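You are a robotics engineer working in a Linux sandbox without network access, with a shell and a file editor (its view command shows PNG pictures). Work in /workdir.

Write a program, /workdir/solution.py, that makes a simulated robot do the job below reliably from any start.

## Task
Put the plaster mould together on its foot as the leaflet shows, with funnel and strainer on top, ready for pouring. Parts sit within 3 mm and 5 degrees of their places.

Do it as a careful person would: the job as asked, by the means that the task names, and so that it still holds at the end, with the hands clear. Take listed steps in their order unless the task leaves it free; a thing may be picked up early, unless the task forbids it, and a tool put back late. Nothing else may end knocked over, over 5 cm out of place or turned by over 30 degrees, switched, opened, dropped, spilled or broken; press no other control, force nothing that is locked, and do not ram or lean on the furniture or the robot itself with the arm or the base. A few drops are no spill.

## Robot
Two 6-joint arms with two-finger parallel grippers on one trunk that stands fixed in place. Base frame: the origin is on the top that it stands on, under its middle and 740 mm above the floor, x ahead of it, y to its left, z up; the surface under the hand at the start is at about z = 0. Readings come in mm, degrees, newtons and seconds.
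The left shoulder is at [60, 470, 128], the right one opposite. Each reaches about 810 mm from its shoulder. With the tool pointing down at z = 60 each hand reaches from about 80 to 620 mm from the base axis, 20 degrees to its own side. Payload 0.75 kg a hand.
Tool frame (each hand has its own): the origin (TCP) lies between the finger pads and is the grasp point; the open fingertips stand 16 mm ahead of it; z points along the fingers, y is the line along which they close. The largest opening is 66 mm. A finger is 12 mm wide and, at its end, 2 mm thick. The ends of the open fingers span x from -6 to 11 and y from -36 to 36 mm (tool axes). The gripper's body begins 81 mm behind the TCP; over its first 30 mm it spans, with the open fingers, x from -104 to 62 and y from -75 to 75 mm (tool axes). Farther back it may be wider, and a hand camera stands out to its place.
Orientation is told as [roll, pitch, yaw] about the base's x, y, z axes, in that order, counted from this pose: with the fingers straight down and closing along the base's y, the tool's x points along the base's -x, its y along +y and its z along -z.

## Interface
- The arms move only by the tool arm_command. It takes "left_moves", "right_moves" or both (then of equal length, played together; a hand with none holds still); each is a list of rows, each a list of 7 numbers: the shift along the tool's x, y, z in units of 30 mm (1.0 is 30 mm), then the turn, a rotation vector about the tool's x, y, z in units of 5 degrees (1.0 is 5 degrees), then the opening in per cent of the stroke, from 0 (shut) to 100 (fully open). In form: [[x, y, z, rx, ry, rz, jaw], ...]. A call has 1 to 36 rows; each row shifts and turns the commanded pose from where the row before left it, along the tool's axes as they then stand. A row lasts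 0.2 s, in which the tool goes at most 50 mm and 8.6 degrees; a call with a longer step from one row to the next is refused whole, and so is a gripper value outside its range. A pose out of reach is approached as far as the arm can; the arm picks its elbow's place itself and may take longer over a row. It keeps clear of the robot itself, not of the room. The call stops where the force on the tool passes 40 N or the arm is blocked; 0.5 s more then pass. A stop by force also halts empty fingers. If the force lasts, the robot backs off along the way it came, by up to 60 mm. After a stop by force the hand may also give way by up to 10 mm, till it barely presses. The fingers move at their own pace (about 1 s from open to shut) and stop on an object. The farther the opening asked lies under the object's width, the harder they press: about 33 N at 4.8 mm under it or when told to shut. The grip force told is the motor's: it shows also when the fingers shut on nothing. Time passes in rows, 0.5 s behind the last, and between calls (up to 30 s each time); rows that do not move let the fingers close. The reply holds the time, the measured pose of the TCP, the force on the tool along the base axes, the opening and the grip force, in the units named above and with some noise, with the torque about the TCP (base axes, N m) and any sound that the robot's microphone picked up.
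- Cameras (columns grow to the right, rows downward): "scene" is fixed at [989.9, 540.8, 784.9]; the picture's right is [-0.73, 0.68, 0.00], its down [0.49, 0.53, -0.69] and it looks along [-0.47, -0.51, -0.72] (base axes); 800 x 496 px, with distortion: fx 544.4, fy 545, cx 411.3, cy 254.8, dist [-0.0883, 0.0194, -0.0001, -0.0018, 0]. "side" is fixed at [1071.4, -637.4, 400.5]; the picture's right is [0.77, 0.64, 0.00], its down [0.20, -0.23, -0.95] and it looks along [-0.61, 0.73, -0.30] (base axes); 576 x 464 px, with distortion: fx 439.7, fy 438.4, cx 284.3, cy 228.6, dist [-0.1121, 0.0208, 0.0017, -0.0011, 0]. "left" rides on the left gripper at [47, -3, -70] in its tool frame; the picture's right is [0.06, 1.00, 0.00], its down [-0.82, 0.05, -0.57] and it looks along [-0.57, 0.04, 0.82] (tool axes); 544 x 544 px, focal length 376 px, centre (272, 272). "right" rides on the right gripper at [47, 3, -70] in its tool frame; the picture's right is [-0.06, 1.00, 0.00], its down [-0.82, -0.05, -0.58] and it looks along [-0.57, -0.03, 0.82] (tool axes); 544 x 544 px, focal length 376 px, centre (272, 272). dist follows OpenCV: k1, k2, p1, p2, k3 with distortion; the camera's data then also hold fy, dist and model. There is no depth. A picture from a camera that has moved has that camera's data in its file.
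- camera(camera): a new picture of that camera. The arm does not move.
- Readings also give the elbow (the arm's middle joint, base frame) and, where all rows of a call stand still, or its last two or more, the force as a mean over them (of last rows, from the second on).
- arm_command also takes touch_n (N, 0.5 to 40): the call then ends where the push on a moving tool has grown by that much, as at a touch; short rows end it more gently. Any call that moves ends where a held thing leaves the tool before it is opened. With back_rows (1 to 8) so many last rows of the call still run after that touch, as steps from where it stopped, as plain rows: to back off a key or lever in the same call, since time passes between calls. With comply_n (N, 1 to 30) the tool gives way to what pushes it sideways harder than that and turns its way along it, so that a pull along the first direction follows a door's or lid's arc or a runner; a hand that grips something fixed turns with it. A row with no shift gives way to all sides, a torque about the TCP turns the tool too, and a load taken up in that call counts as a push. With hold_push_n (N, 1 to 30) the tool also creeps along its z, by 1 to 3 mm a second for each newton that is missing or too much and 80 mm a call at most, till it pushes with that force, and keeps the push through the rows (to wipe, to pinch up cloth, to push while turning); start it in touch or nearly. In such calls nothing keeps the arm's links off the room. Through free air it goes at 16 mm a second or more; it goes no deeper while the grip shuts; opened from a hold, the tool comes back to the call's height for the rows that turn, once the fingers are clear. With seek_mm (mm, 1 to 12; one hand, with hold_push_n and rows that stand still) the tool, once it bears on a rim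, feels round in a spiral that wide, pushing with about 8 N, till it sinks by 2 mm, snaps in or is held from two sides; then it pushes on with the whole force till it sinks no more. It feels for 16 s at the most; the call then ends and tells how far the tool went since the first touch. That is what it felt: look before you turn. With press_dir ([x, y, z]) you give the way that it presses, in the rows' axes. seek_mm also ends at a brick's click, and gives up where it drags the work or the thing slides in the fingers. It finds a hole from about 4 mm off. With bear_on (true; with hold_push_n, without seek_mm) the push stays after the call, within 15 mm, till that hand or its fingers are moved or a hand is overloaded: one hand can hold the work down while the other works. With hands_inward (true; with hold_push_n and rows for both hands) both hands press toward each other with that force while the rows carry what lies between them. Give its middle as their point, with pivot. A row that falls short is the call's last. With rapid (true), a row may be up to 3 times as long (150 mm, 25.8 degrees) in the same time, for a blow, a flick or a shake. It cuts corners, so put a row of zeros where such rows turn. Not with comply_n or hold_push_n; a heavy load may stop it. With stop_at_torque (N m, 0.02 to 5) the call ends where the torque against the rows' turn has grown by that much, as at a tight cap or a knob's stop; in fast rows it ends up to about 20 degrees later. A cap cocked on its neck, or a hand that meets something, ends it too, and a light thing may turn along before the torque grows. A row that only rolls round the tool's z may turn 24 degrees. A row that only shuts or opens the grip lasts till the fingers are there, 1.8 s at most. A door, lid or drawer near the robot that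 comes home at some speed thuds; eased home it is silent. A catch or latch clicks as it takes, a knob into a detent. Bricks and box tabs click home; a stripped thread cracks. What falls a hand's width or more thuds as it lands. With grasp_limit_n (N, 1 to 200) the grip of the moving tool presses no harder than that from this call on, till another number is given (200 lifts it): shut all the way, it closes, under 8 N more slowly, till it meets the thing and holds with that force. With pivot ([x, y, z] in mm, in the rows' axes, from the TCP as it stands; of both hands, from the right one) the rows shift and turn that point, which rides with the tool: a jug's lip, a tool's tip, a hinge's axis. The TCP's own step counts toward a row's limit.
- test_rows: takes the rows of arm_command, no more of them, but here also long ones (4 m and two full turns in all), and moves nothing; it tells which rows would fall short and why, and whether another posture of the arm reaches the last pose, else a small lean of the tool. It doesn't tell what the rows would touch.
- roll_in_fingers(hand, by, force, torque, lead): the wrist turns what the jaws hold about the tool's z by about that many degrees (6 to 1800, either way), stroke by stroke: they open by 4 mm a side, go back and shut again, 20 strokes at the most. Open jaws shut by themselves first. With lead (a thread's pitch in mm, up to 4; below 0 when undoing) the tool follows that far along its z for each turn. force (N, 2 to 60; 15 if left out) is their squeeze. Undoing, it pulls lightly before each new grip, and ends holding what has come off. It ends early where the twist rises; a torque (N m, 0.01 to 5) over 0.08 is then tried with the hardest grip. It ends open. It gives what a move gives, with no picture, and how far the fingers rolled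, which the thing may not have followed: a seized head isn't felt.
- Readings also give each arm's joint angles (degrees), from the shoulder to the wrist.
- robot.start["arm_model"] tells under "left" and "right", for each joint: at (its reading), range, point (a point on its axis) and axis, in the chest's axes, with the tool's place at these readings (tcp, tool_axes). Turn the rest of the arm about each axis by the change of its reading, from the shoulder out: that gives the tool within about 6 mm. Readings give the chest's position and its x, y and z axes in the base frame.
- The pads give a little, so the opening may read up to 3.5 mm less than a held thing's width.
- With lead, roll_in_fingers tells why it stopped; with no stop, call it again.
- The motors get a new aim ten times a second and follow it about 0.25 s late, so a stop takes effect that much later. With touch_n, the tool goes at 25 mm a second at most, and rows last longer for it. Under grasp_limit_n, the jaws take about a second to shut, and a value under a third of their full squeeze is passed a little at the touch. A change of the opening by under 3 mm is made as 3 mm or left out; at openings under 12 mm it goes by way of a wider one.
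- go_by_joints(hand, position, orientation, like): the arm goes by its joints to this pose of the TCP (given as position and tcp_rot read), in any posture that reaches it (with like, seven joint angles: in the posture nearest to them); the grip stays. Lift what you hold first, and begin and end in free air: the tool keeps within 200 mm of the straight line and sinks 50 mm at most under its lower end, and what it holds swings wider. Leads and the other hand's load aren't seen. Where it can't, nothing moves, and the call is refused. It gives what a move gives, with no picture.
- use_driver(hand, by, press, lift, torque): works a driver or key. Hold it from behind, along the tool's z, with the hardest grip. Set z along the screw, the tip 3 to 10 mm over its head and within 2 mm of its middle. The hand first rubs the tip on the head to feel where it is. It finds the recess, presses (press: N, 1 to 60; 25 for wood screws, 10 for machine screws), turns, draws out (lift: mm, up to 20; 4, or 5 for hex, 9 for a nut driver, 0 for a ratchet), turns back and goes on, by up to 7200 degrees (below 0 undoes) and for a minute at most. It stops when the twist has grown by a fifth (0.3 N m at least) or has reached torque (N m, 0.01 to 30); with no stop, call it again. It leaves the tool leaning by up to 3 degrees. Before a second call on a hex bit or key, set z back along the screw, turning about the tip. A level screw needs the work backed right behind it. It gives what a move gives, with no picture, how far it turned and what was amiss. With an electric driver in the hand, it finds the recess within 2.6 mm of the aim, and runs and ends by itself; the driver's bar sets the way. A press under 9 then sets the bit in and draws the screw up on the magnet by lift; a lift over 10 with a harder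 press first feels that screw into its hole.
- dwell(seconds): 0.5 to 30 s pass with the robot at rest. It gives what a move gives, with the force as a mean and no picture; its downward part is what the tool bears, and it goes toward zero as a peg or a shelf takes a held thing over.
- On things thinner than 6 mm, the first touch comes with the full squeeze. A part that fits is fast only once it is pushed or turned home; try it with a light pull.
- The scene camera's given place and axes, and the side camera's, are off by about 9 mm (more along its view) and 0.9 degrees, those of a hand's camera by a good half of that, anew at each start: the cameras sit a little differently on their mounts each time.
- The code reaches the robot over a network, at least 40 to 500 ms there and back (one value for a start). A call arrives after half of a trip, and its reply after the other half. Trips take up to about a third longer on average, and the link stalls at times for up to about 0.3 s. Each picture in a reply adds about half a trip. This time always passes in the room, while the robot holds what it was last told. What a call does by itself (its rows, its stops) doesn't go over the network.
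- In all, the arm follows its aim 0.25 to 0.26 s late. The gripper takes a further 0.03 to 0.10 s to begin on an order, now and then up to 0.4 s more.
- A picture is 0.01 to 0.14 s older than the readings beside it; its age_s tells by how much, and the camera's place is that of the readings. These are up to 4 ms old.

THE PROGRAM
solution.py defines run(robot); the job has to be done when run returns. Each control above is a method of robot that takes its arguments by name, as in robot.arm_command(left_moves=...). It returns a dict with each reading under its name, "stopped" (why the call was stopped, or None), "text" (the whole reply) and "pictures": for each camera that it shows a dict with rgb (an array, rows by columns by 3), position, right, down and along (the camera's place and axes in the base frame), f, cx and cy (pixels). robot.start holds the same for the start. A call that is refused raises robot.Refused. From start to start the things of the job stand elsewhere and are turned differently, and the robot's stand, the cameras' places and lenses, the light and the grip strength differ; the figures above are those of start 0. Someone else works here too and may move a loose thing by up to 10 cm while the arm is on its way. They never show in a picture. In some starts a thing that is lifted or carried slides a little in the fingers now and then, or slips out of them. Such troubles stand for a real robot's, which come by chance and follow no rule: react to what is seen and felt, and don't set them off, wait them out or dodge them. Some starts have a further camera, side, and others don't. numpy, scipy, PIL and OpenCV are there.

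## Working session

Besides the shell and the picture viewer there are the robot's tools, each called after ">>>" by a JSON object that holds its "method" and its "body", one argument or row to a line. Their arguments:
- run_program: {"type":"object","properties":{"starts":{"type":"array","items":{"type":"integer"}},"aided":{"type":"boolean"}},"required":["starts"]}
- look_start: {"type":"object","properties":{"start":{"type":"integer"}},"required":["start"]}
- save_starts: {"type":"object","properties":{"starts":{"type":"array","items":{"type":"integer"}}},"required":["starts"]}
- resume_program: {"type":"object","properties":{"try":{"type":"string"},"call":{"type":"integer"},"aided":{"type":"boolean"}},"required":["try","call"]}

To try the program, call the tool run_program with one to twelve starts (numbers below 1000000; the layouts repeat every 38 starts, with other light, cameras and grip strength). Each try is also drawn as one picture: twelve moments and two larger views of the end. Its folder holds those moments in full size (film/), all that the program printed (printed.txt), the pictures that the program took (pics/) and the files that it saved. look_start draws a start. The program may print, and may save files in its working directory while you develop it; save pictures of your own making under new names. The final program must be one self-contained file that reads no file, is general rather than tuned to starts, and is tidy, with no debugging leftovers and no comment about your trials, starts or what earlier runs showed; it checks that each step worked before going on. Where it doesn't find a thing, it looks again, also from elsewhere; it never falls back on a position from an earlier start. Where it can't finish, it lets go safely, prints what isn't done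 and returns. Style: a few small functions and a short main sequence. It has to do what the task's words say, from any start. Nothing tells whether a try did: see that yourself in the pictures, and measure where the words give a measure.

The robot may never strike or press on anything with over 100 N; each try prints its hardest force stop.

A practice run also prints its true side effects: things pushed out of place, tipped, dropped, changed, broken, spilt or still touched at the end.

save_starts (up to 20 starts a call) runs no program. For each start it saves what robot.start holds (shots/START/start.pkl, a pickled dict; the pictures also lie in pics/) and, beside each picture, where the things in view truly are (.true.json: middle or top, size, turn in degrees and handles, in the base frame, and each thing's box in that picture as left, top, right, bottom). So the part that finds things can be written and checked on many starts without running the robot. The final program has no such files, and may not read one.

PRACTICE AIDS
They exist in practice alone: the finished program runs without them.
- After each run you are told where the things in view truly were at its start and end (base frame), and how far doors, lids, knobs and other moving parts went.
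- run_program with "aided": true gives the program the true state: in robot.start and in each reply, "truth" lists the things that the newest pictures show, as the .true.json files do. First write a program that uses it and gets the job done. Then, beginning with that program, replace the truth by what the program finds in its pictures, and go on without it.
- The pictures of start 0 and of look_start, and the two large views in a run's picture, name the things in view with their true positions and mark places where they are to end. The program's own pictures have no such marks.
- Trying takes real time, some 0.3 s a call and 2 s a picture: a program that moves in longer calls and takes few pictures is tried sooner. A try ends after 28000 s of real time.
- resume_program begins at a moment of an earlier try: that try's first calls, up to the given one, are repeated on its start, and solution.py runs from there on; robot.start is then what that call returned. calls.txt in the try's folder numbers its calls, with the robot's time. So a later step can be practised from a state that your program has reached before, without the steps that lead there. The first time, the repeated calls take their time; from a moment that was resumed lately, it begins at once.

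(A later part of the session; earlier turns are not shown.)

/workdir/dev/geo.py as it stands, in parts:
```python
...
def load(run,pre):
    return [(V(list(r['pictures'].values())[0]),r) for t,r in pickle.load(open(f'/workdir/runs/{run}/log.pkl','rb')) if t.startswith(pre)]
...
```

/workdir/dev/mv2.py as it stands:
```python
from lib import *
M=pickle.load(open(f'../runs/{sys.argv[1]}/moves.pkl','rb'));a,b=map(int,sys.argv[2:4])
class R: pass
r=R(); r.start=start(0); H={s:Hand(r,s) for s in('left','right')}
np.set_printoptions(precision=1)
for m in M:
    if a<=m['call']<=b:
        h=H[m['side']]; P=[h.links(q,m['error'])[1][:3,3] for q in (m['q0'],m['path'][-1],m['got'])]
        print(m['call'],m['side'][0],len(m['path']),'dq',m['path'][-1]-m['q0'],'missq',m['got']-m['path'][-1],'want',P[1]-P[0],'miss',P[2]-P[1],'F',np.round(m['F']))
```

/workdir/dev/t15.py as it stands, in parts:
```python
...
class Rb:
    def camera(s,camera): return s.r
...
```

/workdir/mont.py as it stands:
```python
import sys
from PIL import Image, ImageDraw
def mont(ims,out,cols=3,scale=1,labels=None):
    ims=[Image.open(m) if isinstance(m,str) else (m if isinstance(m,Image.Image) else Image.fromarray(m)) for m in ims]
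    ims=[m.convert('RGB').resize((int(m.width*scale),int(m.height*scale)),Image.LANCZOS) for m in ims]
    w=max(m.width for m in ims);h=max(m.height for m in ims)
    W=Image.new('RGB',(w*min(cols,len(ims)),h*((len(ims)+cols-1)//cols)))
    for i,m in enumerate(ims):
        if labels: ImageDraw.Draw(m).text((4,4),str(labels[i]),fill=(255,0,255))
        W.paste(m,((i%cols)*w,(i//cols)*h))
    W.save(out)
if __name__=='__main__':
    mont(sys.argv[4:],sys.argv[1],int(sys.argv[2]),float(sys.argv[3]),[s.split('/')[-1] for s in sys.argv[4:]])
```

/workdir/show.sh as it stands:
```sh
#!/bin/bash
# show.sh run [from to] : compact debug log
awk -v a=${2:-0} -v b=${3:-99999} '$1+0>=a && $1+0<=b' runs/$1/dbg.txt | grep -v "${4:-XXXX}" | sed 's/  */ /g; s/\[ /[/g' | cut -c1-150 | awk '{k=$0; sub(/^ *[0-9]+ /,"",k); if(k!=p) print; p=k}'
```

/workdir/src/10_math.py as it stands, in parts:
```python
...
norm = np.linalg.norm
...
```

```bash
cd /workdir && ls runs/027_start115/d05[1-4]* && python mont.py v/m.png 2 0.62 runs/027_start115/d052_survey.jpg runs/027_start115/d054_survey.jpg
```

```text
runs/027_start115/d051_sight.jpg
runs/027_start115/d052_survey.jpg
runs/027_start115/d053_survey.jpg
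runs/027_start115/d054_survey.jpg
```

View /workdir/v/m.png

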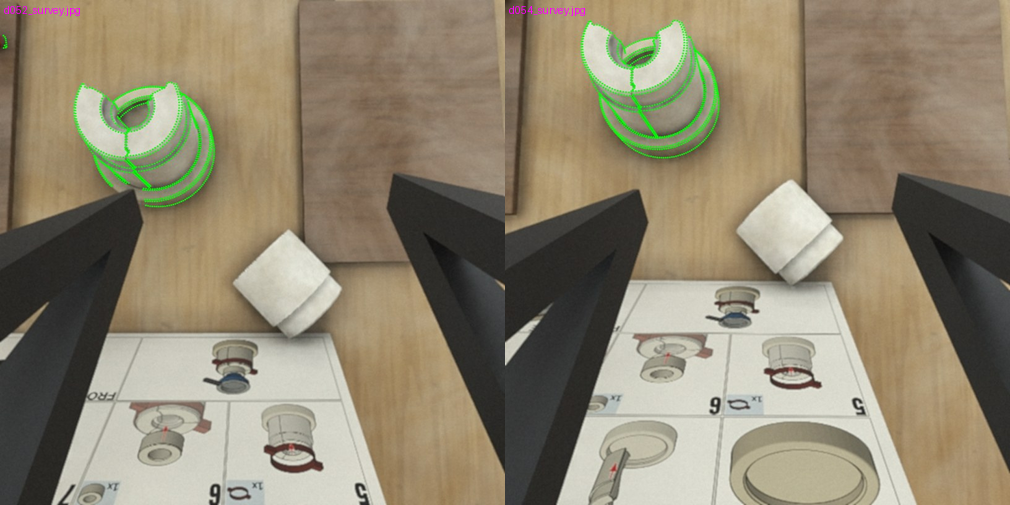

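```bash
cd /workdir && ./show.sh 027_start130 575 720 "jaw\|built" | head -75
```

```text
 575 sight 86 strainer 0.81 moved [0.1 -0. -0. -0.3 0.4 0.1] est-true [1.7 0.2 -1.9] yaw -0.8 truetilt 0
 578 sight 87 strainer 0.75 moved [-0. 0.3 0.1 0.3 -0.2 -0. ] est-true [1.7 0.5 -1.8] yaw -0.8 truetilt 0
 583 sight 88 strainer 0.77 moved [0.2 0.1 0.5 0.3 0.1 -0. ] est-true [1.6 0.3 -1.1] yaw 0.1 truetilt 0
 583 PLAN strainer seat left cost 0.00 grip az 0 lean 36 goal [468.5 -16.6 167. ] yaw 90.0 tilt 0.0 call 243
 600 locate 89 right [-1.1 -0.1 0.4 1.7 -0.8 1.2 -6.5 -1.3 2.2] [0.72, 0.59, 0.7, 0.4, 0.48, 0.13, 0.14]
 600 sight 90 strainer 0.79 moved [2.6 0.6 -0.1 0.4 0.5 0.2] est-true [2.2 0.6 -1.5] yaw -0.1 truetilt 1
 600 both [0.7, 0.61, 0.76, 0.79, 0.69, 0.32, 0.19, 0.79] 417 est-true [1.4 0.2 -0.7] yaw -0.1 truetilt 1
 600 at [4.8 3.4 203.6] yaw 90.9 tilt 0.8 w 11.8 trim [0.1 -0.2 -0. 0.2 0.1 -0.1]
 608 sight 92 strainer 0.78 moved [-0.5 1. 0.3 -1.7 0.1 0.4] est-true [0.6 1.2 -0.8] yaw -0.4 truetilt 2
 608 both [0.7, 0.68, 0.83, 0.81, 0.71, 0.28, 0.26, 0.78] 456 est-true [0.3 1.1 -0.6] yaw -0.4 truetilt 2
 608 at [0.5 0.7 188.9] yaw 90.6 tilt 2.1 w 11.8 trim [-0.1 -0.1 0.2 0.3 0.2 -0. ]
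 612 sight 94 strainer 0.80 moved [-0.1 0.2 0.3 -1.1 -0. -0.1] est-true [0.8 1.2 -0.6] yaw 0.1 truetilt 1
 612 both [0.7, 0.75, 0.86, 0.82, 0.7, 0.3, 0.26, 0.78] 450 est-true [0.7 1.1 -0.4] yaw 0.0 truetilt 1
 612 at [0.7 -0.1 188.9] yaw 90.0 tilt 1.5 w 11.8 trim [-0.2 -0.1 0.3 0.4 0.2 -0. ]
 617 sight 96 strainer 0.32 moved [0. 0. -0. 0. -0. -0.] est-true [0.2 1.5 -7.1] yaw -0.2 truetilt 12
 617 sight 96 strainer 0.81 moved [-0. 1.3 6.9 -11.6 -1.8 -0.2] est-true [0.4 1.3 -0.5] yaw -0.6 truetilt 12
 617 both [0.7, 0.79, 0.83, 0.81, 0.71, 0.35, 0.28, 0.81] 445 est-true [0.3 1.3 -0.4] yaw -0.5 truetilt 12
 617 at [2.5 -2.3 182.9] yaw 89.5 tilt 12.3 w 11.8 trim [-0.2 -0.1 0.3 0.4 0.2 -0. ]
 617 TROUBLE the strainer cannot be brought over its seat call 260
 623 sight 98 strainer 0.78 moved [-0.5 -1.3 1.6 -0.9 0.9 -0.6] est-true [0.1 -0.3 -1.2] yaw -0.5 truetilt 13
 626 PLAN strainer table left cost 3.74 grip az 0 lean 36 goal [592.2 78.8 0. ] yaw 120.0 tilt 0.0 call 264
 632 sight 99 strainer 0.76 moved [0. 0.2 0. -0. 0. 0.4] est-true [0.1 -0.8 -1.6] yaw -0.8 truetilt 0
 646 PLAN strainer seat left cost 1.70 grip az 0 lean 36 goal [468.5 -16.6 167. ] yaw 90.0 tilt 0.0 call 273
 648 sight 100 strainer 0.72 moved [1.6 -1.4 7.6 -0.8 0.4 0.2] est-true [-0.9 -1.6 -2.2] yaw -0.0 truetilt 0
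 652 sight 101 strainer 0.71 moved [0.2 0.8 0.3 1.6 0.4 -0.4] est-true [-0.6 -0.8 -1.9] yaw -0.5 truetilt 0
 655 sight 102 strainer 0.73 moved [0.1 -0.2 0.5 0.5 0.3 0. ] est-true [-0.5 -1. -1.4] yaw -0.4 truetilt 0
 660 sight 103 strainer 0.72 moved [-0.3 -0.3 0.1 -1.5 -0.6 0.1] est-true [-0.2 -1.4 -1.4] yaw -0.4 truetilt 0
 660 PLAN strainer seat left cost 0.00 grip az 0 lean 36 goal [468.5 -16.6 167. ] yaw 90.0 tilt 0.0 call 283
 668 locate 104 right [-1.1 -0.1 0.3 1.6 -0.6 1.4 -7.4 0.1 2.5] [0.75, 0.48, 0.82, 0.85, 0.68, 0.25, 0.14]
 668 sight 105 strainer 0.76 moved [0.1 1.3 -0.4 -0.1 -0.2 0.2] est-true [0.2 0.9 -0.9] yaw -0.6 truetilt 1
 668 both [0.73, 0.62, 0.83, 0.82, 0.69, 0.31, 0.25, 0.76] 427 est-true [0.2 0.8 -0.8] yaw -0.6 truetilt 1
 668 at [3.5 1.7 204.9] yaw 90.4 tilt 0.6 w 11.8 trim [-0.1 -0.6 0.7 0.1 -0.3 0. ]
 673 sight 107 strainer 0.80 moved [-0.1 0.1 -0.3 0. 0.1 -0. ] est-true [0.5 1.6 -0.5] yaw 0.0 truetilt 0
 673 both [0.74, 0.62, 0.84, 0.78, 0.71, 0.3, 0.23, 0.78] 470 est-true [0.5 1.4 -0.2] yaw -0.0 truetilt 0
 673 at [0.6 0.4 188.4] yaw 90.0 tilt 0.3 w 11.8 trim [-0.1 -0.5 0.8 0. -0.3 0. ]
 678 sight 109 strainer 0.35 moved [0. -0. 0. 0. 0. -0.] est-true [-0.7 1.9 -5.9] yaw -0.9 truetilt 10
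 678 sight 109 strainer 0.77 moved [0.5 0.6 5.2 -8.9 -0.8 0.2] est-true [-0.1 1.7 -0.9] yaw -0.8 truetilt 10
 678 both [0.73, 0.67, 0.81, 0.82, 0.68, 0.34, 0.31, 0.77] 473 est-true [-0.1 0.5 -0.9] yaw -0.8 truetilt 10
 678 at [1.3 -1.9 182.2] yaw 90.2 tilt 9.8 w 11.8 trim [-0.1 -0.5 0.8 0. -0.3 0. ]
 684 sight 111 strainer 0.77 moved [-0.4 0.1 1. -2.7 0.9 -0.1] est-true [0.7 1.4 -0.6] yaw -0.9 truetilt 3
 684 both [0.73, 0.59, 0.83, 0.81, 0.71, 0.35, 0.25, 0.77] 455 est-true [0.6 1.3 0.6] yaw -1.0 truetilt 4
 684 at [-0.5 -0.2 185.5] yaw 90.0 tilt 2.9 w 11.8 trim [-0.2 -0.4 0.8 0.2 -0.2 0. ]
 687 sight 113 strainer 0.78 moved [0.3 -0.4 1.2 -1.4 -0.3 0. ] est-true [0.1 1.5 -0.9] yaw -1.1 truetilt 1
 687 both [0.71, 0.57, 0.82, 0.77, 0.68, 0.35, 0.26, 0.77] 454 est-true [0.3 1.4 -0.7] yaw -1.1 truetilt 1
 687 at [0.2 -1.9 185.7] yaw 89.9 tilt 1.7 w 11.8 trim [-0.2 -0.6 1.2 0.3 -0.4 0.1]
 692 sight 115 strainer 0.77 moved [-0.4 0.1 1. -2.5 0. 0. ] est-true [0.1 1.3 -0.5] yaw -0.9 truetilt 2
 692 both [0.72, 0.43, 0.8, 0.77, 0.65, 0.32, 0.28, 0.75] 465 est-true [0.1 1.2 -0.4] yaw -0.6 truetilt 2
 692 at [-0.7 -1.3 185.3] yaw 90.4 tilt 2.5 w 11.8 trim [-0.1 -0.6 1.5 0.3 -0.4 0.2]
 692 TROUBLE the strainer cannot be brought over its seat call 305
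 698 sight 117 strainer 0.77 moved [-0.3 -1.5 0.4 1.3 0.4 0. ] est-true [-1. 0.5 -0.9] yaw -0.6 truetilt 2
 701 PLAN strainer table left cost 4.29 grip az 0 lean 36 goal [592.2 78.8 0. ] yaw 120.0 tilt 0.0 call 309
 706 sight 118 strainer 0.79 moved [0.1 0.3 -0.3 -0.2 -0. -0.2] est-true [-0.2 -1.5 -1.5] yaw -0.3 truetilt 1
```

```bash
cd /workdir && grep -n "hoop\|TROUBLE" runs/027_start133/dbg.txt | grep -v "survey\|built" | sed 's/  */ /g; s/\[ /[/g' | cut -c1-150 | head -30
```

```text
12: 56 hoop [608.8 350. 3.8] yaw 83.8 tilt 0.2 0.72 est-true [-2.6 -3.4 -6.3] yaw 1.8 truetilt 0
74: 243 hoop [608.8 350. 3.8] yaw 83.8 tilt 0.2 0.72 est-true [-2.6 -2.4 -6.3] yaw 1.8 truetilt 0
111: 359 PLAN hoop seat left cost 1.69 grip az -0 lean 27 goal [465.5 -14.6 86. ] yaw 90.0 tilt 0.0 call 151
112: 375 sight 58 hoop 0.71 moved [7.8 -0. 6.9 0.1 -0.6 -3. ] est-true [5.3 -2. 0.5] yaw -1.1 truetilt 0
113: 375 TROUBLE the hoop does not lie as it seemed call 154
117: 385 PLAN none hoop [616.8 350.4 10.6] yaw 80.9 tilt 0.5
118: 385 TROUBLE no grip takes the hoop to its place call 158
124: 396 hoop [617.1 350.6 11.2] yaw 81.6 tilt 2.5 0.64 est-true [5.5 -2.3 1.1] yaw -0.4 truetilt 0
127: 396 PLAN none hoop [617.1 350.6 11.2] yaw 81.6 tilt 2.5
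128: 396 TROUBLE no grip takes the hoop to its place call 162
134: 407 hoop [616.2 350.2 8.1] yaw 81.7 tilt 3.6 0.61 est-true [4.6 -2.8 -2. ] yaw -0.3 truetilt 0
137: 407 PLAN none hoop [616.2 350.2 8.1] yaw 81.7 tilt 3.6
138: 407 TROUBLE no grip takes the hoop to its place call 166
144: 418 hoop [616. 350.6 8.5] yaw 81.3 tilt 0.7 0.65 est-true [4.4 -1.9 -1.6] yaw -0.7 truetilt 0
147: 418 PLAN hoop table left cost 4.33 grip az -0 lean 9 goal [560. 500. -0.1] yaw 135.0 tilt 0.0 call 170
148: 428 sight 62 hoop 0.77 moved [-0.5 0.1 1.7 -0.3 0.4 0.4] est-true [3.9 -1.9 0.1] yaw -0.3 truetilt 0
149: 434 sight 63 hoop 0.78 moved [-0.2 -0.1 -0.4 0. 0. 0. ] est-true [3.8 -2. -0.3] yaw -0.3 truetilt 0
150: 438 sight 64 hoop 0.79 moved [-0.3 -0.1 0.3 -0.1 0.1 0. ] est-true [3.5 -2.1 0. ] yaw -0.2 truetilt 0
151: 440 sight 65 hoop 0.79 moved [0. -0.2 -0.2 -0. -0. 0. ] est-true [3.5 -2.3 -0.1] yaw -0.2 truetilt 0
153: 445 sight 66 hoop 0.77 moved [0.3 -0. 0.2 -0. -0. 0.2] est-true [4.3 -1.9 -0.7] yaw -0.9 truetilt 1
154: 445 PLAN hoop table left cost 3.47 grip az -0 lean 9 goal [560. 500. -0.1] yaw 105.0 tilt 0.0 call 184
155: 450 sight 67 hoop 0.83 moved [0.3 0.1 -0.8 0. 0. -0.1] est-true [5.1 -1.6 -0.1] yaw -1.1 truetilt 0
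157: 466 PLAN hoop seat left cost 0.97 grip az 0 lean 27 goal [465.5 -14.6 86. ] yaw 90.0 tilt 0.0 call 194
158: 476 sight 68 hoop 0.66 moved [0.3 -0.9 6.8 -0.1 -0. -0.7] est-true [4.8 -3. 0.4] yaw -1.6 truetilt 0
159: 480 sight 69 hoop 0.64 moved [0.1 0.2 -0.3 0.1 0.1 -0.2] est-true [4.8 -2.7 0.1] yaw -1.9 truetilt 0
160: 484 sight 70 hoop 0.54 moved [-0.2 0.1 0.2 -0.1 -0. 0. ] est-true [4.7 -2.6 0.3] yaw -1.8 truetilt 0
162: 489 sight 71 hoop 0.63 moved [0.8 -0.3 -1.3 -0.2 0.3 -0.7] est-true [5.4 -2.6 -0.6] yaw -1.7 truetilt 1
163: 489 PLAN hoop seat left cost 0.00 grip az 0 lean 27 goal [465.5 -14.6 86. ] yaw 90.0 tilt 0.0 call 206
165: 512 sight 73 hoop 0.86 moved [1.6 0.2 1. 0.1 0.1 2. ] est-true [-0.5 -0.6 -0.1] yaw 0.4 truetilt 1
167: 518 sight 74 hoop 0.85 moved [-0.4 -0.1 0.7 0. -0.2 0.4] est-true [-0.1 -0.1 0.2] yaw 1.2 truetilt 0
```

```bash
cd /workdir && ./show.sh 027_start130 395 575 "built wall" | cut -c1-135 | head -90; python - <<'E'
import pickle
L=pickle.load(open('/workdir/runs/027_start130/log.pkl','rb'))
last=None
for e in L:
    t={x['name']:(x['centre'],x['tilt']) for x in e['truth'] if x['name'] in('pouring collar','slip funnel','mould hoop')}
    s=' '.join('%s %s %s'%(k[-6:],[round(c) for c in v[0]],v[1]) for k,v in sorted(t.items()) if abs(v[0][1]+10)<40)
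    if s!=last and e['n']>60: print(e['n'],e['call'],s)
    last=s
E
```

```text
 422 locate 64 right [-0.9 -0.2 0.4 1.4 -0.9 1.3 -6.1 -2.4 1.5] [0.73, 0.54, 0.77, 0.73, 0.64]
 422 sight 65 collar 0.84 moved [-1. 1.2 -6.6 0. -0.2 0. ] est-true [-0. 0.3 -0.2] yaw 0.0 truetilt 1
 422 at [2.3 0.3 134.6] yaw 60.5 tilt 1.3 w 56.6 trim [0. -0.3 0.4 0.1 0.3 -0. ]
 429 sight 66 collar 0.83 moved [0.5 -0.3 4.4 -0.4 -0.4 -0. ] est-true [0. -0.1 -0.5] yaw 0.0 truetilt 1
 429 at [0.1 1. 118.3] yaw 59.7 tilt 0.2 w 56.6 trim [-0. -0.8 0.8 -0. -0.4 -0. ]
 432 sight 67 collar 0.76 moved [-0.2 0.3 -0.6 0.2 0.2 0. ] est-true [-0.3 0.8 -1.5] yaw 0.0 truetilt 1
 432 at [-0.4 0.9 103.4] yaw 59.9 tilt 0.4 w 56.6 trim [-0. -0.8 0.8 -0. -0.4 -0. ]
 436 jaw left 66 -> 65.9
 438 built hoop [0.5 -0.5 85.9] yaw 89.9 tilt 0.0 0.75 486 est-true [-0.5 -0.5 -0.2] yaw -0.1 truetilt 0 
 438 built collar [-0.1 -0.3 103.4] yaw 60.0 tilt 0.1 0.75 424 est-true [-0.1 -0.3 -0.5] yaw 0.0 truetilt 0 
 438 PLAN funnel air left cost 2.94 grip az 90 lean 180 goal [470. 153.4 160. ] yaw -110.0 tilt 90.0 call 188
 447 sight 70 funnel 0.83 moved [0.8 -0.6 1.3 0.4 0.1 0. ] est-true [0.8 -0.4 0.5] yaw 0.0 truetilt 180
 450 sight 71 funnel 0.81 moved [-0. -0.4 -0. 0. 0. 0. ] est-true [0.8 -0.9 0.5] yaw 0.0 truetilt 180
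 452 sight 72 funnel 0.78 moved [0. -0.1 0.1 0.1 0. 0. ] est-true [0.8 -0.9 0.6] yaw 0.0 truetilt 180
 456 jaw left 0 -> 25.6
 458 sight 73 funnel 0.76 moved [0.1 -1.6 2.4 -0.4 -0.2 0. ] est-true [1.5 -0.9 0.4] yaw 0.0 truetilt 180
 458 PLAN funnel air left cost 2.94 grip az 90 lean 180 goal [470. 153.4 160. ] yaw -110.0 tilt 90.0 call 197
 471 PLAN funnel seat right cost 1.44 grip az -103 lean 36 goal [468.4 -16.6 113.6] yaw 0.0 tilt 0.0 call 199
 482 sight 74 funnel 0.84 moved [2.4 -0.5 1.8 -0.5 0.2 -0.8] est-true [2.1 0.2 0.5] yaw 0.0 truetilt 90
 485 sight 75 funnel 0.81 moved [0. 0.2 0.1 -0.1 0. -0. ] est-true [2.1 0.4 0.7] yaw 0.0 truetilt 90
 487 sight 76 funnel 0.76 moved [0.3 0.1 -0. 0. -0. -0.1] est-true [1.4 0.4 0.6] yaw 0.0 truetilt 90
 490 jaw right 0 -> 3.8
 493 jaw left 40 -> 39.7
 495 sight 77 funnel 0.82 moved [1.3 0.2 2. -0.6 0.2 -1.6] est-true [1.5 0.6 0.5] yaw 0.0 truetilt 90
 495 PLAN funnel seat right cost 0.00 grip az -103 lean 36 goal [468.4 -16.6 113.6] yaw 0.0 tilt 0.0 call 210
 513 locate 78 left [-0.3 -0.2 0.6 -0.4 -0.5 -2.1 2.1 -3.8 0.9] [0.79, 0.86, 0.74, 0.79, 0.68, 0.71]
 513 sight 79 funnel 0.72 moved [-2. -1.9 -4.6 0.3 0.1 0. ] est-true [-1. -1.3 -1. ] yaw 0.0 truetilt 1
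 513 at [-1.9 0.2 160.1] yaw -0.2 tilt 0.9 w 3.8 trim [-0.1 -0.2 0.4 0.2 -0. 0. ]
 516 sight 80 funnel 0.75 moved [0.2 0.2 1.9 0.3 -0.2 -0. ] est-true [-0.7 -0.3 -0.4] yaw 0.0 truetilt 0
 516 at [-0.7 0.8 142.7] yaw 0.1 tilt 0.2 w 3.8 trim [-0.1 -0.2 0.5 0.1 -0.1 0. ]
 521 sight 81 funnel 0.76 moved [0.7 -0.2 0.7 -0. -0.1 0. ] est-true [-0.6 -0.5 -0.5] yaw 0.0 truetilt 0
 521 at [0.3 -0.4 113.6] yaw -0.2 tilt 0.2 w 3.8 trim [-0.1 -0.2 0.5 0.1 -0.1 0. ]
 524 jaw right 18 -> 17.9
 526 TROUBLE the mould is not where it was call 223
 530 jaw left 66 -> 65.6
 533 jaw right 18 -> 17.8
 535 jaw right 32 -> 31.8
 555 PLAN strainer seat left cost 1.46 grip az 0 lean 36 goal [468.5 -16.6 167. ] yaw 90.0 tilt 0.0 call 231
 570 sight 85 strainer 0.78 moved [-0. -3.7 0.6 -1.6 0.4 1.4] est-true [1.6 0.2 -1.9] yaw -0.9 truetilt 0
 575 sight 86 strainer 0.81 moved [0.1 -0. -0. -0.3 0.4 0.1] est-true [1.7 0.2 -1.9] yaw -0.8 truetilt 0
64 177 d hoop [471, -10, 95] 0 collar [472, -10, 150] 1
66 182 d hoop [471, -10, 95] 0 collar [470, -9, 134] 1
67 184 d hoop [471, -10, 95] 0 collar [470, -10, 120] 1
68 187 d hoop [471, -10, 95] 0 collar [470, -10, 119] 0
78 214 d hoop [471, -10, 95] 0 collar [470, -10, 119] 0 funnel [469, -9, 193] 1
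80 217 d hoop [471, -10, 95] 0 collar [470, -10, 119] 0 funnel [470, -9, 175] 0
81 219 d hoop [471, -10, 95] 0 collar [470, -10, 119] 0 funnel [471, -10, 146] 0
82 222 d hoop [470, -11, 95] 0 collar [472, -16, 124] 14 funnel [469, -9, 150] 14
92 253 d hoop [470, -11, 95] 0 collar [472, -16, 124] 12 funnel [469, -9, 150] 12
94 256 d hoop [470, -11, 95] 0 collar [472, -15, 124] 11 funnel [469, -10, 151] 11
96 259 d hoop [470, -11, 95] 0 collar [472, -15, 124] 9 funnel [470, -10, 151] 9
97 260 d hoop [470, -11, 95] 0 collar [472, -15, 124] 9 funnel [470, -10, 151] 8
98 263 d hoop [470, -11, 95] 0 collar [471, -14, 123] 10 funnel [469, -9, 150] 10
109 293 d hoop [470, -11, 95] 0 collar [471, -13, 123] 8 funnel [470, -8, 150] 7
111 297 d hoop [470, -11, 95] 0 collar [471, -12, 123] 8 funnel [469, -8, 150] 8
113 300 d hoop [470, -11, 95] 0 collar [471, -13, 123] 7 funnel [470, -9, 150] 6
115 304 d hoop [470, -11, 95] 0 collar [471, -12, 123] 8 funnel [469, -8, 150] 7
117 308 d hoop [470, -11, 95] 0 collar [471, -12, 123] 8 funnel [469, -8, 150] 8
128 341 d hoop [470, -11, 95] 0 collar [471, -12, 123] 7 funnel [470, -8, 150] 6
129 342 d hoop [470, -11, 95] 0 collar [471, -12, 123] 8 funnel [470, -8, 150] 6
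130 345 d hoop [470, -11, 95] 0 collar [471, -12, 123] 7 funnel [470, -8, 150] 7
131 346 d hoop [470, -11, 95] 0 collar [471, -12, 123] 8 funnel [470, -8, 150] 7
132 349 d hoop [470, -11, 95] 0 collar [471, -12, 123] 8 funnel [470, -7, 149] 8
134 352 d hoop [470, -11, 95] 0 collar [471, -12, 123] 7 funnel [470, -8, 150] 7
136 356 d hoop [470, -11, 95] 0 collar [471, -12, 123] 8 funnel [470, -7, 149] 8
148 391 d hoop [470, -11, 95] 0 collar [471, -12, 123] 6 funnel [470, -9, 151] 5
149 392 d hoop [470, -11, 95] 0 collar [471, -12, 123] 7 funnel [470, -9, 151] 5
150 396 d hoop [470, -11, 95] 0 collar [471, -12, 123] 7 funnel [470, -8, 150] 6
152 400 d hoop [470, -11, 95] 0 collar [471, -12, 123] 8 funnel [470, -7, 149] 8
161 429 d hoop [470, -11, 95] 0 collar [471, -12, 123] 8 funnel [470, -7, 150] 7
162 430 d hoop [470, -11, 95] 0 collar [471, -12, 123] 8 funnel [470, -7, 149] 8
163 432 d hoop [470, -11, 95] 0 collar [470, -12, 123] 8 funnel [470, -8, 150] 6
166 436 d hoop [470, -11, 95] 0 collar [470, -12, 123] 8 funnel [470, -8, 150] 5
167 438 d hoop [470, -11, 95] 0 collar [470, -12, 123] 8 funnel [470, -8, 151] 5
168 439 d hoop [470, -11, 95] 0 collar [470, -12, 123] 8 funnel [470, -8, 150] 5
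169 442 d hoop [470, -11, 95] 0 collar [470, -12, 123] 8 funnel [470, -8, 150] 8
181 482 d hoop [470, -11, 95] 0 collar [470, -12, 123] 7 funnel [470, -9, 151] 4
182 483 d hoop [470, -11, 95] 0 collar [470, -12, 123] 8 funnel [470, -9, 151] 4
183 486 d hoop [470, -11, 95] 0 collar [470, -12, 123] 8 funnel [470, -8, 151] 4
184 487 d hoop [470, -11, 95] 0 collar [470, -11, 123] 8 funnel [470, -8, 151] 4
187 493 d hoop [470, -11, 95] 0 collar [470, -11, 123] 8 funnel [470, -8, 150] 8
196 520 d hoop [470, -11, 95] 0 collar [470, -11, 123] 8 funnel [470, -8, 150] 7
197 521 d hoop [470, -11, 95] 0 collar [470, -11, 123] 8 funnel [470, -8, 150] 8
198 523 d hoop [470, -11, 95] 0 collar [470, -12, 123] 7 funnel [470, -8, 151] 5
200 528 d hoop [470, -11, 95] 0 collar [470, -11, 122] 7 funnel [470, -8, 150] 5
201 529 d hoop [470, -11, 95] 0 collar [470, -11, 122] 7 funnel [470, -7, 150] 5
202 532 d hoop [470, -11, 95] 0 collar [470, -11, 122] 7 funnel [469, -7, 149] 7
213 564 d hoop [470, -11, 95] 0 collar [470, -11, 123] 7 funnel [470, -7, 150] 6
214 565 d hoop [470, -11, 95] 0 collar [470, -11, 122] 7 funnel [470, -7, 150] 6
215 567 d hoop [470, -11, 95] 0 collar [470, -11, 122] 7 funnel [468, -7, 150] 6
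217 570 d hoop [470, -11, 95] 0 collar [470, -11, 123] 7 funnel [470, -7, 150] 5
218 571 d hoop [470, -11, 95] 0 collar [470, -11, 122] 7 funnel [470, -7, 150] 5
219 574 d hoop [470, -11, 95] 0 collar [470, -11, 122] 7 funnel [469, -7, 149] 7
228 605 d hoop [470, -11, 95] 0 collar [470, -11, 122] 7 funnel [468, -7, 149] 7
229 606 d hoop [470, -11, 95] 0 collar [470, -11, 122] 7 funnel [468, -7, 150] 7
230 608 d hoop [470, -11, 95] 0 collar [469, -10, 119] 0 funnel [469, -11, 146] 0
232 611 d hoop [470, -11, 95] 0 collar [469, -10, 119] 0 funnel [470, -11, 146] 0
```

```bash
cd /workdir/dev && python mv2.py 027_start130 215 223 2>&1 | cut -c1-220; cd ..; ls runs/027_start130/ | grep "d08[0-4]"; ls runs/027_start130/pics | sed -n 84,90p; sed -n 216,226p runs/027_start130/calls.txt | cut -c1-200
```

```text
216 r 4 dq [-0.1  0.6  2.3 -0.5 -1.9  0.9] missq [ 0.1  0.1 -0.1  0.1  0.1 -0.1] want [  2.2   0.9 -17.9] miss [-0.7  0.6 -0.8] F [1. 0. 3.]
218 r 12 dq [-0.  -0.2  6.  -1.  -4.9  3.1] missq [-0.1 -0.1  0.   0.3  0.1  0. ] want [  0.6  -0.6 -29.9] miss [-0.3 -0.4  0.1] F [ 8. 14.  4.]
221 r 8 dq [ 2.6 -3.3 -1.4  0.   5.3 -0.3] missq [-0.1 -0.   0.3  0.1 -0.1 -0.1] want [-26.4   1.1  36.5] miss [ 0.3 -1.1 -1.7] F [ 3.  2. -5.]
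d080_sight.jpg
d081_sight.jpg
140_right.png
143_right.json
143_right.png
146_right.json
146_right.png
149_left.json
149_left.png
216 516.4 s arm_command
217 516.8 s camera
218 520.6 s arm_command
219 521.0 s camera
220 524.0 s arm_command
221 526.5 s arm_command
222 526.8 s camera
223 527.8 s camera
224 530.5 s arm_command
225 532.7 s arm_command
226 535.2 s arm_command
```

```bash
cd /workdir && python - <<'E'
import cv2,numpy as np
ims=[]
for f in ('217_left','219_left','222_left'):
    im=cv2.imread(f'runs/027_start130/pics/{f}.png'); ims.append(cv2.resize(im[40:340,130:430],None,fx=1.4,fy=1.4,interpolation=cv2.INTER_CUBIC))
cv2.imwrite('v/m.png',np.hstack(ims))
E
```

```text
[ WARN:0@0.011] global loadsave.cpp:275 findDecoder imread_('runs/027_start130/pics/217_left.png'): can't open/read file: check file path/integrity
Traceback (most recent call last):
  File "<stdin>", line 4, in <module>
TypeError: 'NoneType' object is not subscriptable
```

View /workdir/v/m.png

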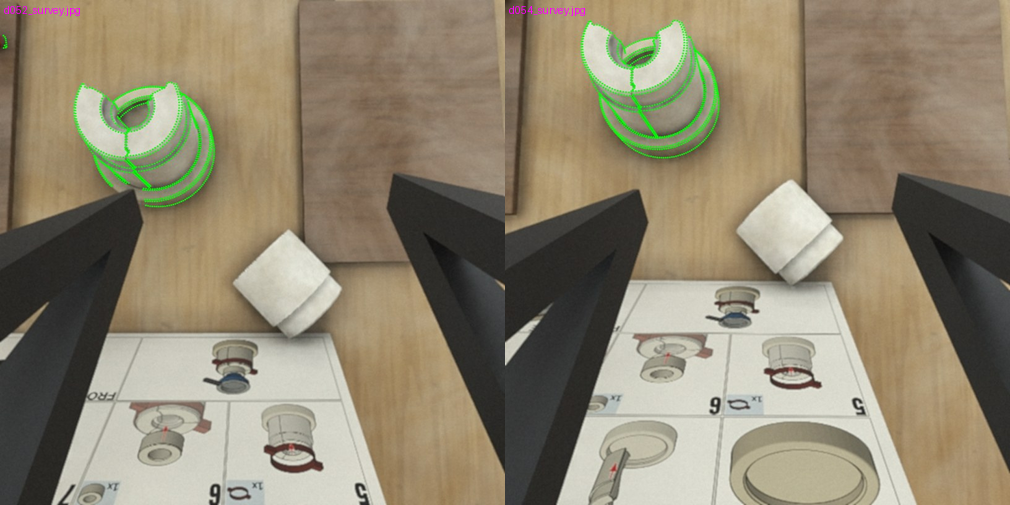

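```bash
cd /workdir && python - <<'E'
import cv2,numpy as np,glob
f=[None]+sorted([x for x in glob.glob('runs/027_start130/pics/*.png') if '/000_' not in x],key=lambda x:int(x.split('/')[-1].split('_')[0]))
ims=[]
for n in (81,82):
    print(f[n]); im=cv2.imread(f[n]); ims.append(cv2.resize(im[20:380,90:450],None,fx=1.4,fy=1.4,interpolation=cv2.INTER_CUBIC))
cv2.imwrite('v/m.png',np.hstack(ims))
E
```

```text
runs/027_start130/pics/260_left.png
runs/027_start130/pics/263_left.png
```

View /workdir/v/m.png

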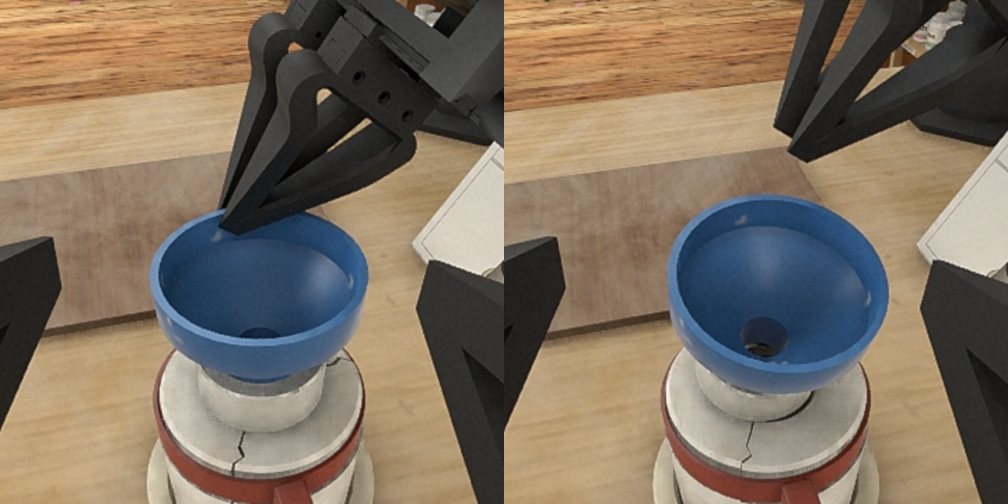

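```bash
cd /workdir && cp solution.py v/sol_027.py && cat > dev/p_release.py <<'E'
def run(robot):
    np.set_printoptions(suppress=True,precision=1,linewidth=200)
    def tell(tag,r):
        c=robot.camera(camera='left')
        print(tag,r['right_position'],r['right_tcp_rot'],r['right_width'],[(t['name'][-6:],t['centre'],t['tilt']) for t in c['truth'] if t['name'] in('pouring collar','slip funnel')])
    tell('start',robot.start)
    j=100*17.8/66
    tell('open',robot.arm_command(right_moves=[[0,0,0,0,0,0,j]]*7))
    for k in range(5):
        tell('back%d'%k,robot.arm_command(right_moves=[[0,0,-5/30,0,0,0,j]]))
E
./b.sh src/10_math.py dev/p_release.py
```

```text
(no output)
```

>>> {"method": "resume_program", "body": {
  "try": "027_start130",
  "call": 219,
  "aided": true
}}

```text
start 130: the program ran to its end; ended at 533 s after 13 calls; force stops 0; side effects: none; picture: runs/028_start130/film.png
truly, at the start (base frame, mm): mould foot middle [470.0, -10.0, 15.0], turned 90.0 degrees; mould wall middle [558.0, -479.0, 21.0], turned 159.0 degrees; mould wall middle [497.0, -249.0, 55.0], turned -170.0 degrees; mould wall middle [394.0, -347.0, 55.0], turned 50.0 degrees; mould hoop middle [590.0, 245.0, 19.0], turned 100.0 degrees; pouring collar middle [510.0, 350.0, 25.0], turned 90.0 degrees; slip funnel middle [460.0, 225.0, 42.0], turned 180.0 degrees; slip strainer middle [384.0, 372.0, 21.0], turned 65.0 degrees; mould leaflet middle [173.0, -4.0, 133.0], turned 90.0 degrees; mould fittings board middle [495.0, 280.0, 5.0], turned 90.0 degrees; mould wall board middle [495.0, -300.0, 5.0], turned 90.0 degrees
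truly, at the end (base frame, mm): mould foot middle [470.0, -11.0, 15.0], turned 89.0 degrees; mould wall middle [500.0, -12.0, 65.0], turned -64.0 degrees; mould wall middle [457.0, 13.0, 65.0], turned 57.0 degrees; mould wall middle [457.0, -37.0, 65.0], turned 177.0 degrees; mould hoop middle [472.0, -13.0, 95.0], turned 82.0 degrees; pouring collar middle [472.0, -11.0, 119.0], turned 144.0 degrees; slip funnel middle [471.0, -12.0, 146.0], turned 24.0 degrees; slip strainer middle [384.0, 372.0, 21.0], turned 65.0 degrees; mould leaflet middle [173.0, -4.0, 133.0], turned 90.0 degrees; mould fittings board middle [495.0, 280.0, 5.0], turned 90.0 degrees; mould wall board middle [495.0, -300.0, 5.0], turned 90.0 degrees
start [464.9, -48.4, 182.6] [4.3, 36.5, -176.4] 3.8 [('collar', [470.0, -10.0, 119.0], 0), ('funnel', [471.0, -10.0, 146.0], 0)]
open [466.7, -50.3, 183.3] [4.5, 36.7, -176.4] 17.8 [('collar', [472.0, -11.0, 119.0], 0), ('funnel', [471.0, -12.0, 146.0], 0)]
back0 [464.9, -49.2, 183.3] [4.6, 36.6, -176.2] 17.8 [('collar', [472.0, -11.0, 119.0], 0), ('funnel', [471.0, -12.0, 146.0], 0)]
back1 [462.4, -49.3, 183.7] [5.0, 36.4, -176.0] 17.8 [('collar', [472.0, -11.0, 119.0], 0), ('funnel', [471.0, -12.0, 146.0], 0)]
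back2 [459.0, -49.1, 186.4] [5.1, 36.3, -176.0] 17.8 [('collar', [472.0, -11.0, 119.0], 0), ('funnel', [471.0, -12.0, 146.0], 0)]
back3 [455.5, -49.4, 191.1] [5.2, 36.3, -176.0] 17.8 [('collar', [472.0, -11.0, 119.0], 0), ('funnel', [471.0, -12.0, 146.0], 0)]
back4 [452.2, -48.5, 195.4] [5.0, 36.4, -175.9] 17.8 [('collar', [472.0, -11.0, 119.0], 0), ('funnel', [471.0, -12.0, 146.0], 0)]
```

```bash
cd /workdir && ls runs/028_start130/pics | head -30; python - <<'E'
import cv2,numpy as np,glob
f=sorted([x for x in glob.glob('runs/028_start130/pics/*_left.png') if '/000_' not in x],key=lambda x:int(x.split('/')[-1].split('_')[0]))
ims=[]
for n in (-7,-6,-4):
    print(f[n]); im=cv2.imread(f[n]); ims.append(cv2.resize(im[90:290,190:380],None,fx=2.1,fy=2.1,interpolation=cv2.INTER_CUBIC))
cv2.imwrite('v/m.png',np.hstack(ims))
E
```

```text
261_left.json
261_left.png
262_left.json
262_left.png
264_left.json
264_left.png
266_left.json
266_left.png
268_left.json
268_left.png
270_left.json
270_left.png
272_left.json
272_left.png
274_left.json
274_left.png
runs/028_start130/pics/262_left.png
runs/028_start130/pics/264_left.png
runs/028_start130/pics/268_left.png
```

View /workdir/v/m.png

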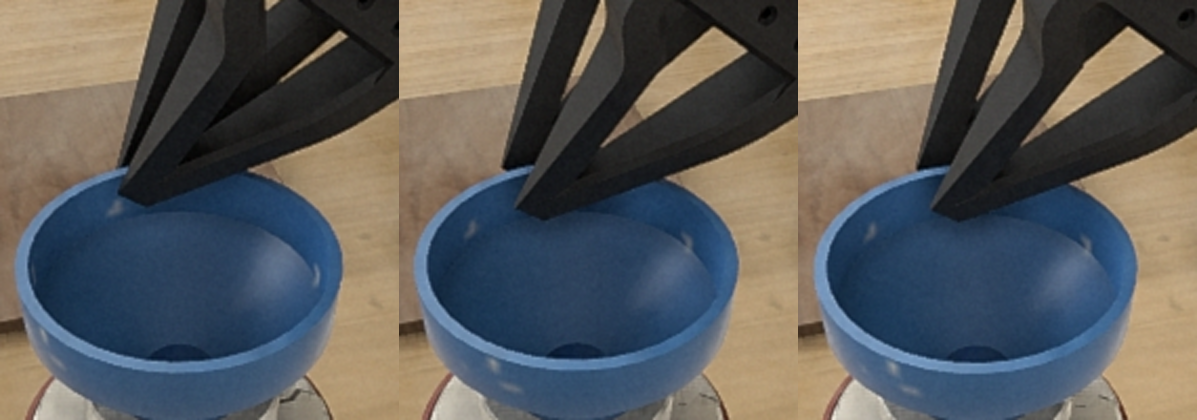

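```bash
cd /workdir && cat > dev/t42.py <<'E'
import glob,pickle,sys,numpy as np
def wrap(a): return (a+180)%360-180
for d in sorted(sum((glob.glob(f'/workdir/runs/{p}_start*') for p in sys.argv[1:]),[])):
    try: L=pickle.load(open(d+'/log.pkl','rb'))
    except Exception: continue
    out=[]
    for a,b,c in zip(L,L[1:],L[2:]):
        na,nb=[[t[0] for t in e['things'] if t[2]] for e in (a,b)]
        for name,key in (('funnel','slip funnel'),('collar','pouring collar'),('strainer','slip strainer')):
            if name in nb and name not in na:
                g=lambda e,k:[t for t in e['truth'] if t['name']==k]
                r=[]
                for k in (key,'mould hoop'):
                    x,y=g(a,k),g(b,k) or g(c,k)
                    r.append('%4.0f/%.0f/%.0f'%(wrap(y[0]['yaw']-x[0]['yaw']),np.linalg.norm(np.subtract(y[0]['centre'],x[0]['centre'])[:2]),y[0]['tilt']) if x and y else '?')
                out.append(name[:3]+' '+' '.join(r))
    print(d.split('/')[-1].ljust(13),' | '.join(out))
E
python dev/t42.py 023 024 025 026 027
```

```text
023_start17   col    0/0/0    0/0/0 | fun    0/0/0    0/0/0 | str    0/1/0    0/0/0
023_start20   col    0/0/0    0/0/0 | fun    0/0/0    0/0/0 | str    0/0/0    0/0/0
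023_start21   col    1/0/0    0/0/0 | fun    0/0/0    0/0/0 | str    0/0/0    0/0/0
023_start22   col    0/1/0    0/0/0 | fun   -1/2/0    0/0/0 | str    0/1/0    0/0/0
023_start23   col    0/0/0    0/0/0 | fun    0/0/0    0/0/0 | str    0/1/0    0/0/0
023_start24   col    0/1/0    0/0/0 | fun    0/0/0    0/0/0 | str    0/1/0    0/0/0
024_start25   col    0/0/0    0/0/0 | fun    0/0/0    0/0/0 | str    0/1/0    0/0/0
024_start26   col    0/0/0    0/0/0 | fun    0/1/0    0/0/0 | str    0/0/0    0/0/0
024_start27   col    0/0/0    0/0/0 | fun    0/1/0    0/0/0 | str    0/0/0    0/0/0
024_start28   col    0/1/0    0/0/0 | fun    0/0/0    0/0/0 | str    0/1/0    0/0/0
024_start29   col    0/0/0    0/0/0 | fun    0/0/0    0/0/0 | str    0/0/0    0/0/0
024_start30   col    0/0/0    0/0/0 | fun    0/0/0    0/0/0 | str    0/1/0    0/0/0
025_start32   col    0/0/0    0/0/0 | fun    0/0/0    0/0/0 | str    0/0/0    0/0/0
025_start33   col   -1/0/0    0/0/0 | fun    1/0/0    0/0/0 | str    0/0/0    0/0/0
025_start35   col    1/0/0    0/0/0 | fun    0/1/0    0/0/0 | str    0/0/0    0/0/0
025_start36   col    0/0/0    0/0/0 | fun    0/0/0    0/0/0 | str    0/0/0    0/0/0
025_start37   col    0/0/0    0/0/0 | fun    0/0/0    0/0/0 | str    0/0/0    0/0/0
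025_start80   col    0/0/0    0/0/0 | fun    0/0/0    0/0/0 | str    0/0/0    0/0/0
026_start101  col    0/1/0    0/0/0 | fun    0/0/0    0/0/0 | str    0/0/0    0/0/0
026_start102  col    0/1/0    0/0/0
026_start103  col    0/0/0    0/0/0 | fun    1/1/0    0/0/0 | str    0/0/0    0/0/0
026_start104  col    0/0/0    0/0/0 | fun    0/0/0    0/0/0 | str    0/0/0    0/0/0
026_start105  col    0/0/0    0/0/0 | fun   -1/1/0    0/0/0 | str    0/1/0    0/0/0
026_start106  col    0/0/0    0/0/0 | fun    0/0/0    0/0/0 | str    0/0/0    0/0/0
026_start107  col    0/1/0    0/0/0 | fun    0/0/0    0/0/0 | str    0/1/0    0/0/0
026_start108  col    1/0/0    0/0/0 | fun   -1/1/0    0/0/0 | str    0/0/0    0/0/0
026_start109  col    0/0/0    0/0/0 | fun    0/0/0    0/0/0 | str    0/0/0    0/0/0
026_start110  col    0/0/0    0/0/0 | fun    0/1/0    0/0/0 | str    0/0/0    0/0/0
026_start111  col    0/1/0    0/0/0 | fun    0/1/0    0/0/0 | str    0/0/0    0/0/0
026_start112  col    0/1/0    0/0/0 | fun    0/1/0    0/0/0 | str    0/0/0    0/0/0
027_start102  col    0/0/0    0/0/0 | fun    0/0/0    0/0/0 | str    0/0/0    0/0/0
027_start103  col    0/0/0    0/0/0 | fun    0/0/0    0/0/0 | str    0/0/0    0/0/0
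027_start115  
027_start130  col    0/0/0    0/0/0 | fun   -6/2/14    0/1/0 | str    0/0/0    0/0/0
027_start132  col    1/1/0    0/0/0 | fun    0/0/0    0/0/0 | str    0/0/0    0/0/0
027_start133  col    0/0/0    0/0/0 | fun    0/0/0    0/0/0 | str    0/0/0    0/0/0
```

```bash
cd /workdir && cat > dev/p_release.py <<'E'
def run(robot):
    def tell(tag,r):
        c=robot.camera(camera='left')
        print(tag,r['right_position'],r['right_width'],r['right_contact_force'],[(t['name'][-4:],t['centre'],t['yaw'],t['tilt']) for t in c['truth'] if t['name'] in('pouring collar','slip funnel','mould hoop')])
    tell('start',robot.start)
    tell('dwell',robot.dwell(seconds=2))
    for w in (7.5,11,14.5,18):
        tell('open %s'%w,robot.arm_command(right_moves=[[0,0,0,0,0,0,100*w/66]]*3))
E
./b.sh src/10_math.py dev/p_release.py
```

```text
(no output)
```

>>> {"method": "resume_program", "body": {
  "try": "027_start130",
  "call": 219,
  "aided": true
}}

```text
start 130: the program ran to its end; ended at 533 s after 11 calls; force stops 0; side effects: none; picture: runs/029_start130/film.png
truly, at the start (base frame, mm): mould foot middle [470.0, -10.0, 15.0], turned 90.0 degrees; mould wall middle [558.0, -479.0, 21.0], turned 159.0 degrees; mould wall middle [497.0, -249.0, 55.0], turned -170.0 degrees; mould wall middle [394.0, -347.0, 55.0], turned 50.0 degrees; mould hoop middle [590.0, 245.0, 19.0], turned 100.0 degrees; pouring collar middle [510.0, 350.0, 25.0], turned 90.0 degrees; slip funnel middle [460.0, 225.0, 42.0], turned 180.0 degrees; slip strainer middle [384.0, 372.0, 21.0], turned 65.0 degrees; mould leaflet middle [173.0, -4.0, 133.0], turned 90.0 degrees; mould fittings board middle [495.0, 280.0, 5.0], turned 90.0 degrees; mould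 wall board middle [495.0, -300.0, 5.0], turned 90.0 degrees
truly, at the end (base frame, mm): mould foot middle [470.0, -10.0, 15.0], turned 90.0 degrees; mould wall middle [499.0, -8.0, 65.0], turned -57.0 degrees; mould wall middle [453.0, 13.0, 65.0], turned 62.0 degrees; mould wall middle [458.0, -36.0, 65.0], turned -178.0 degrees; mould hoop middle [470.0, -11.0, 95.0], turned 89.0 degrees; pouring collar middle [472.0, -7.0, 124.0], turned 163.0 degrees; slip funnel middle [468.0, -11.0, 151.0], turned -10.0 degrees; slip strainer middle [384.0, 372.0, 21.0], turned 65.0 degrees; mould leaflet middle [173.0, -4.0, 133.0], turned 90.0 degrees; mould wall board middle [495.0, -300.0, 5.0], turned 90.0 degrees; mould fittings board middle [495.0, 280.0, 5.0], turned 90.0 degrees
start [465.0, -48.5, 182.5] 3.8 [6.8, 11.0, 2.0] [('hoop', [471.0, -10.0, 95.0], 90.0, 0), ('llar', [470.0, -10.0, 119.0], 149.0, 0), ('nnel', [471.0, -10.0, 146.0], 1.0, 0)]
dwell [465.0, -48.8, 182.6] 3.8 [7.3, 10.0, 2.2] [('hoop', [471.0, -10.0, 95.0], 90.0, 0), ('llar', [470.0, -10.0, 119.0], 149.0, 0), ('nnel', [471.0, -10.0, 146.0], 1.0, 0)]
open 7.5 [465.6, -49.6, 183.3] 7.7 [7.0, 10.9, 3.3] [('hoop', [470.0, -11.0, 95.0], 89.0, 0), ('llar', [473.0, -6.0, 124.0], 163.0, 12), ('nnel', [468.0, -10.0, 152.0], -10.0, 11)]
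open 11 [465.8, -50.0, 183.4] 10.7 [8.2, 12.0, 3.0] [('hoop', [470.0, -11.0, 95.0], 89.0, 0), ('llar', [472.0, -7.0, 124.0], 163.0, 13), ('nnel', [468.0, -10.0, 151.0], -10.0, 12)]
open 14.5 [465.5, -50.0, 183.2] 14.7 [7.7, 10.6, 3.0] [('hoop', [470.0, -11.0, 95.0], 89.0, 0), ('llar', [472.0, -7.0, 124.0], 163.0, 13), ('nnel', [468.0, -11.0, 151.0], -10.0, 13)]
open 18 [465.8, -49.0, 181.9] 17.8 [7.4, 10.6, 1.5] [('hoop', [470.0, -11.0, 95.0], 89.0, 0), ('llar', [472.0, -7.0, 124.0], 163.0, 13), ('nnel', [468.0, -11.0, 151.0], -10.0, 13)]
```

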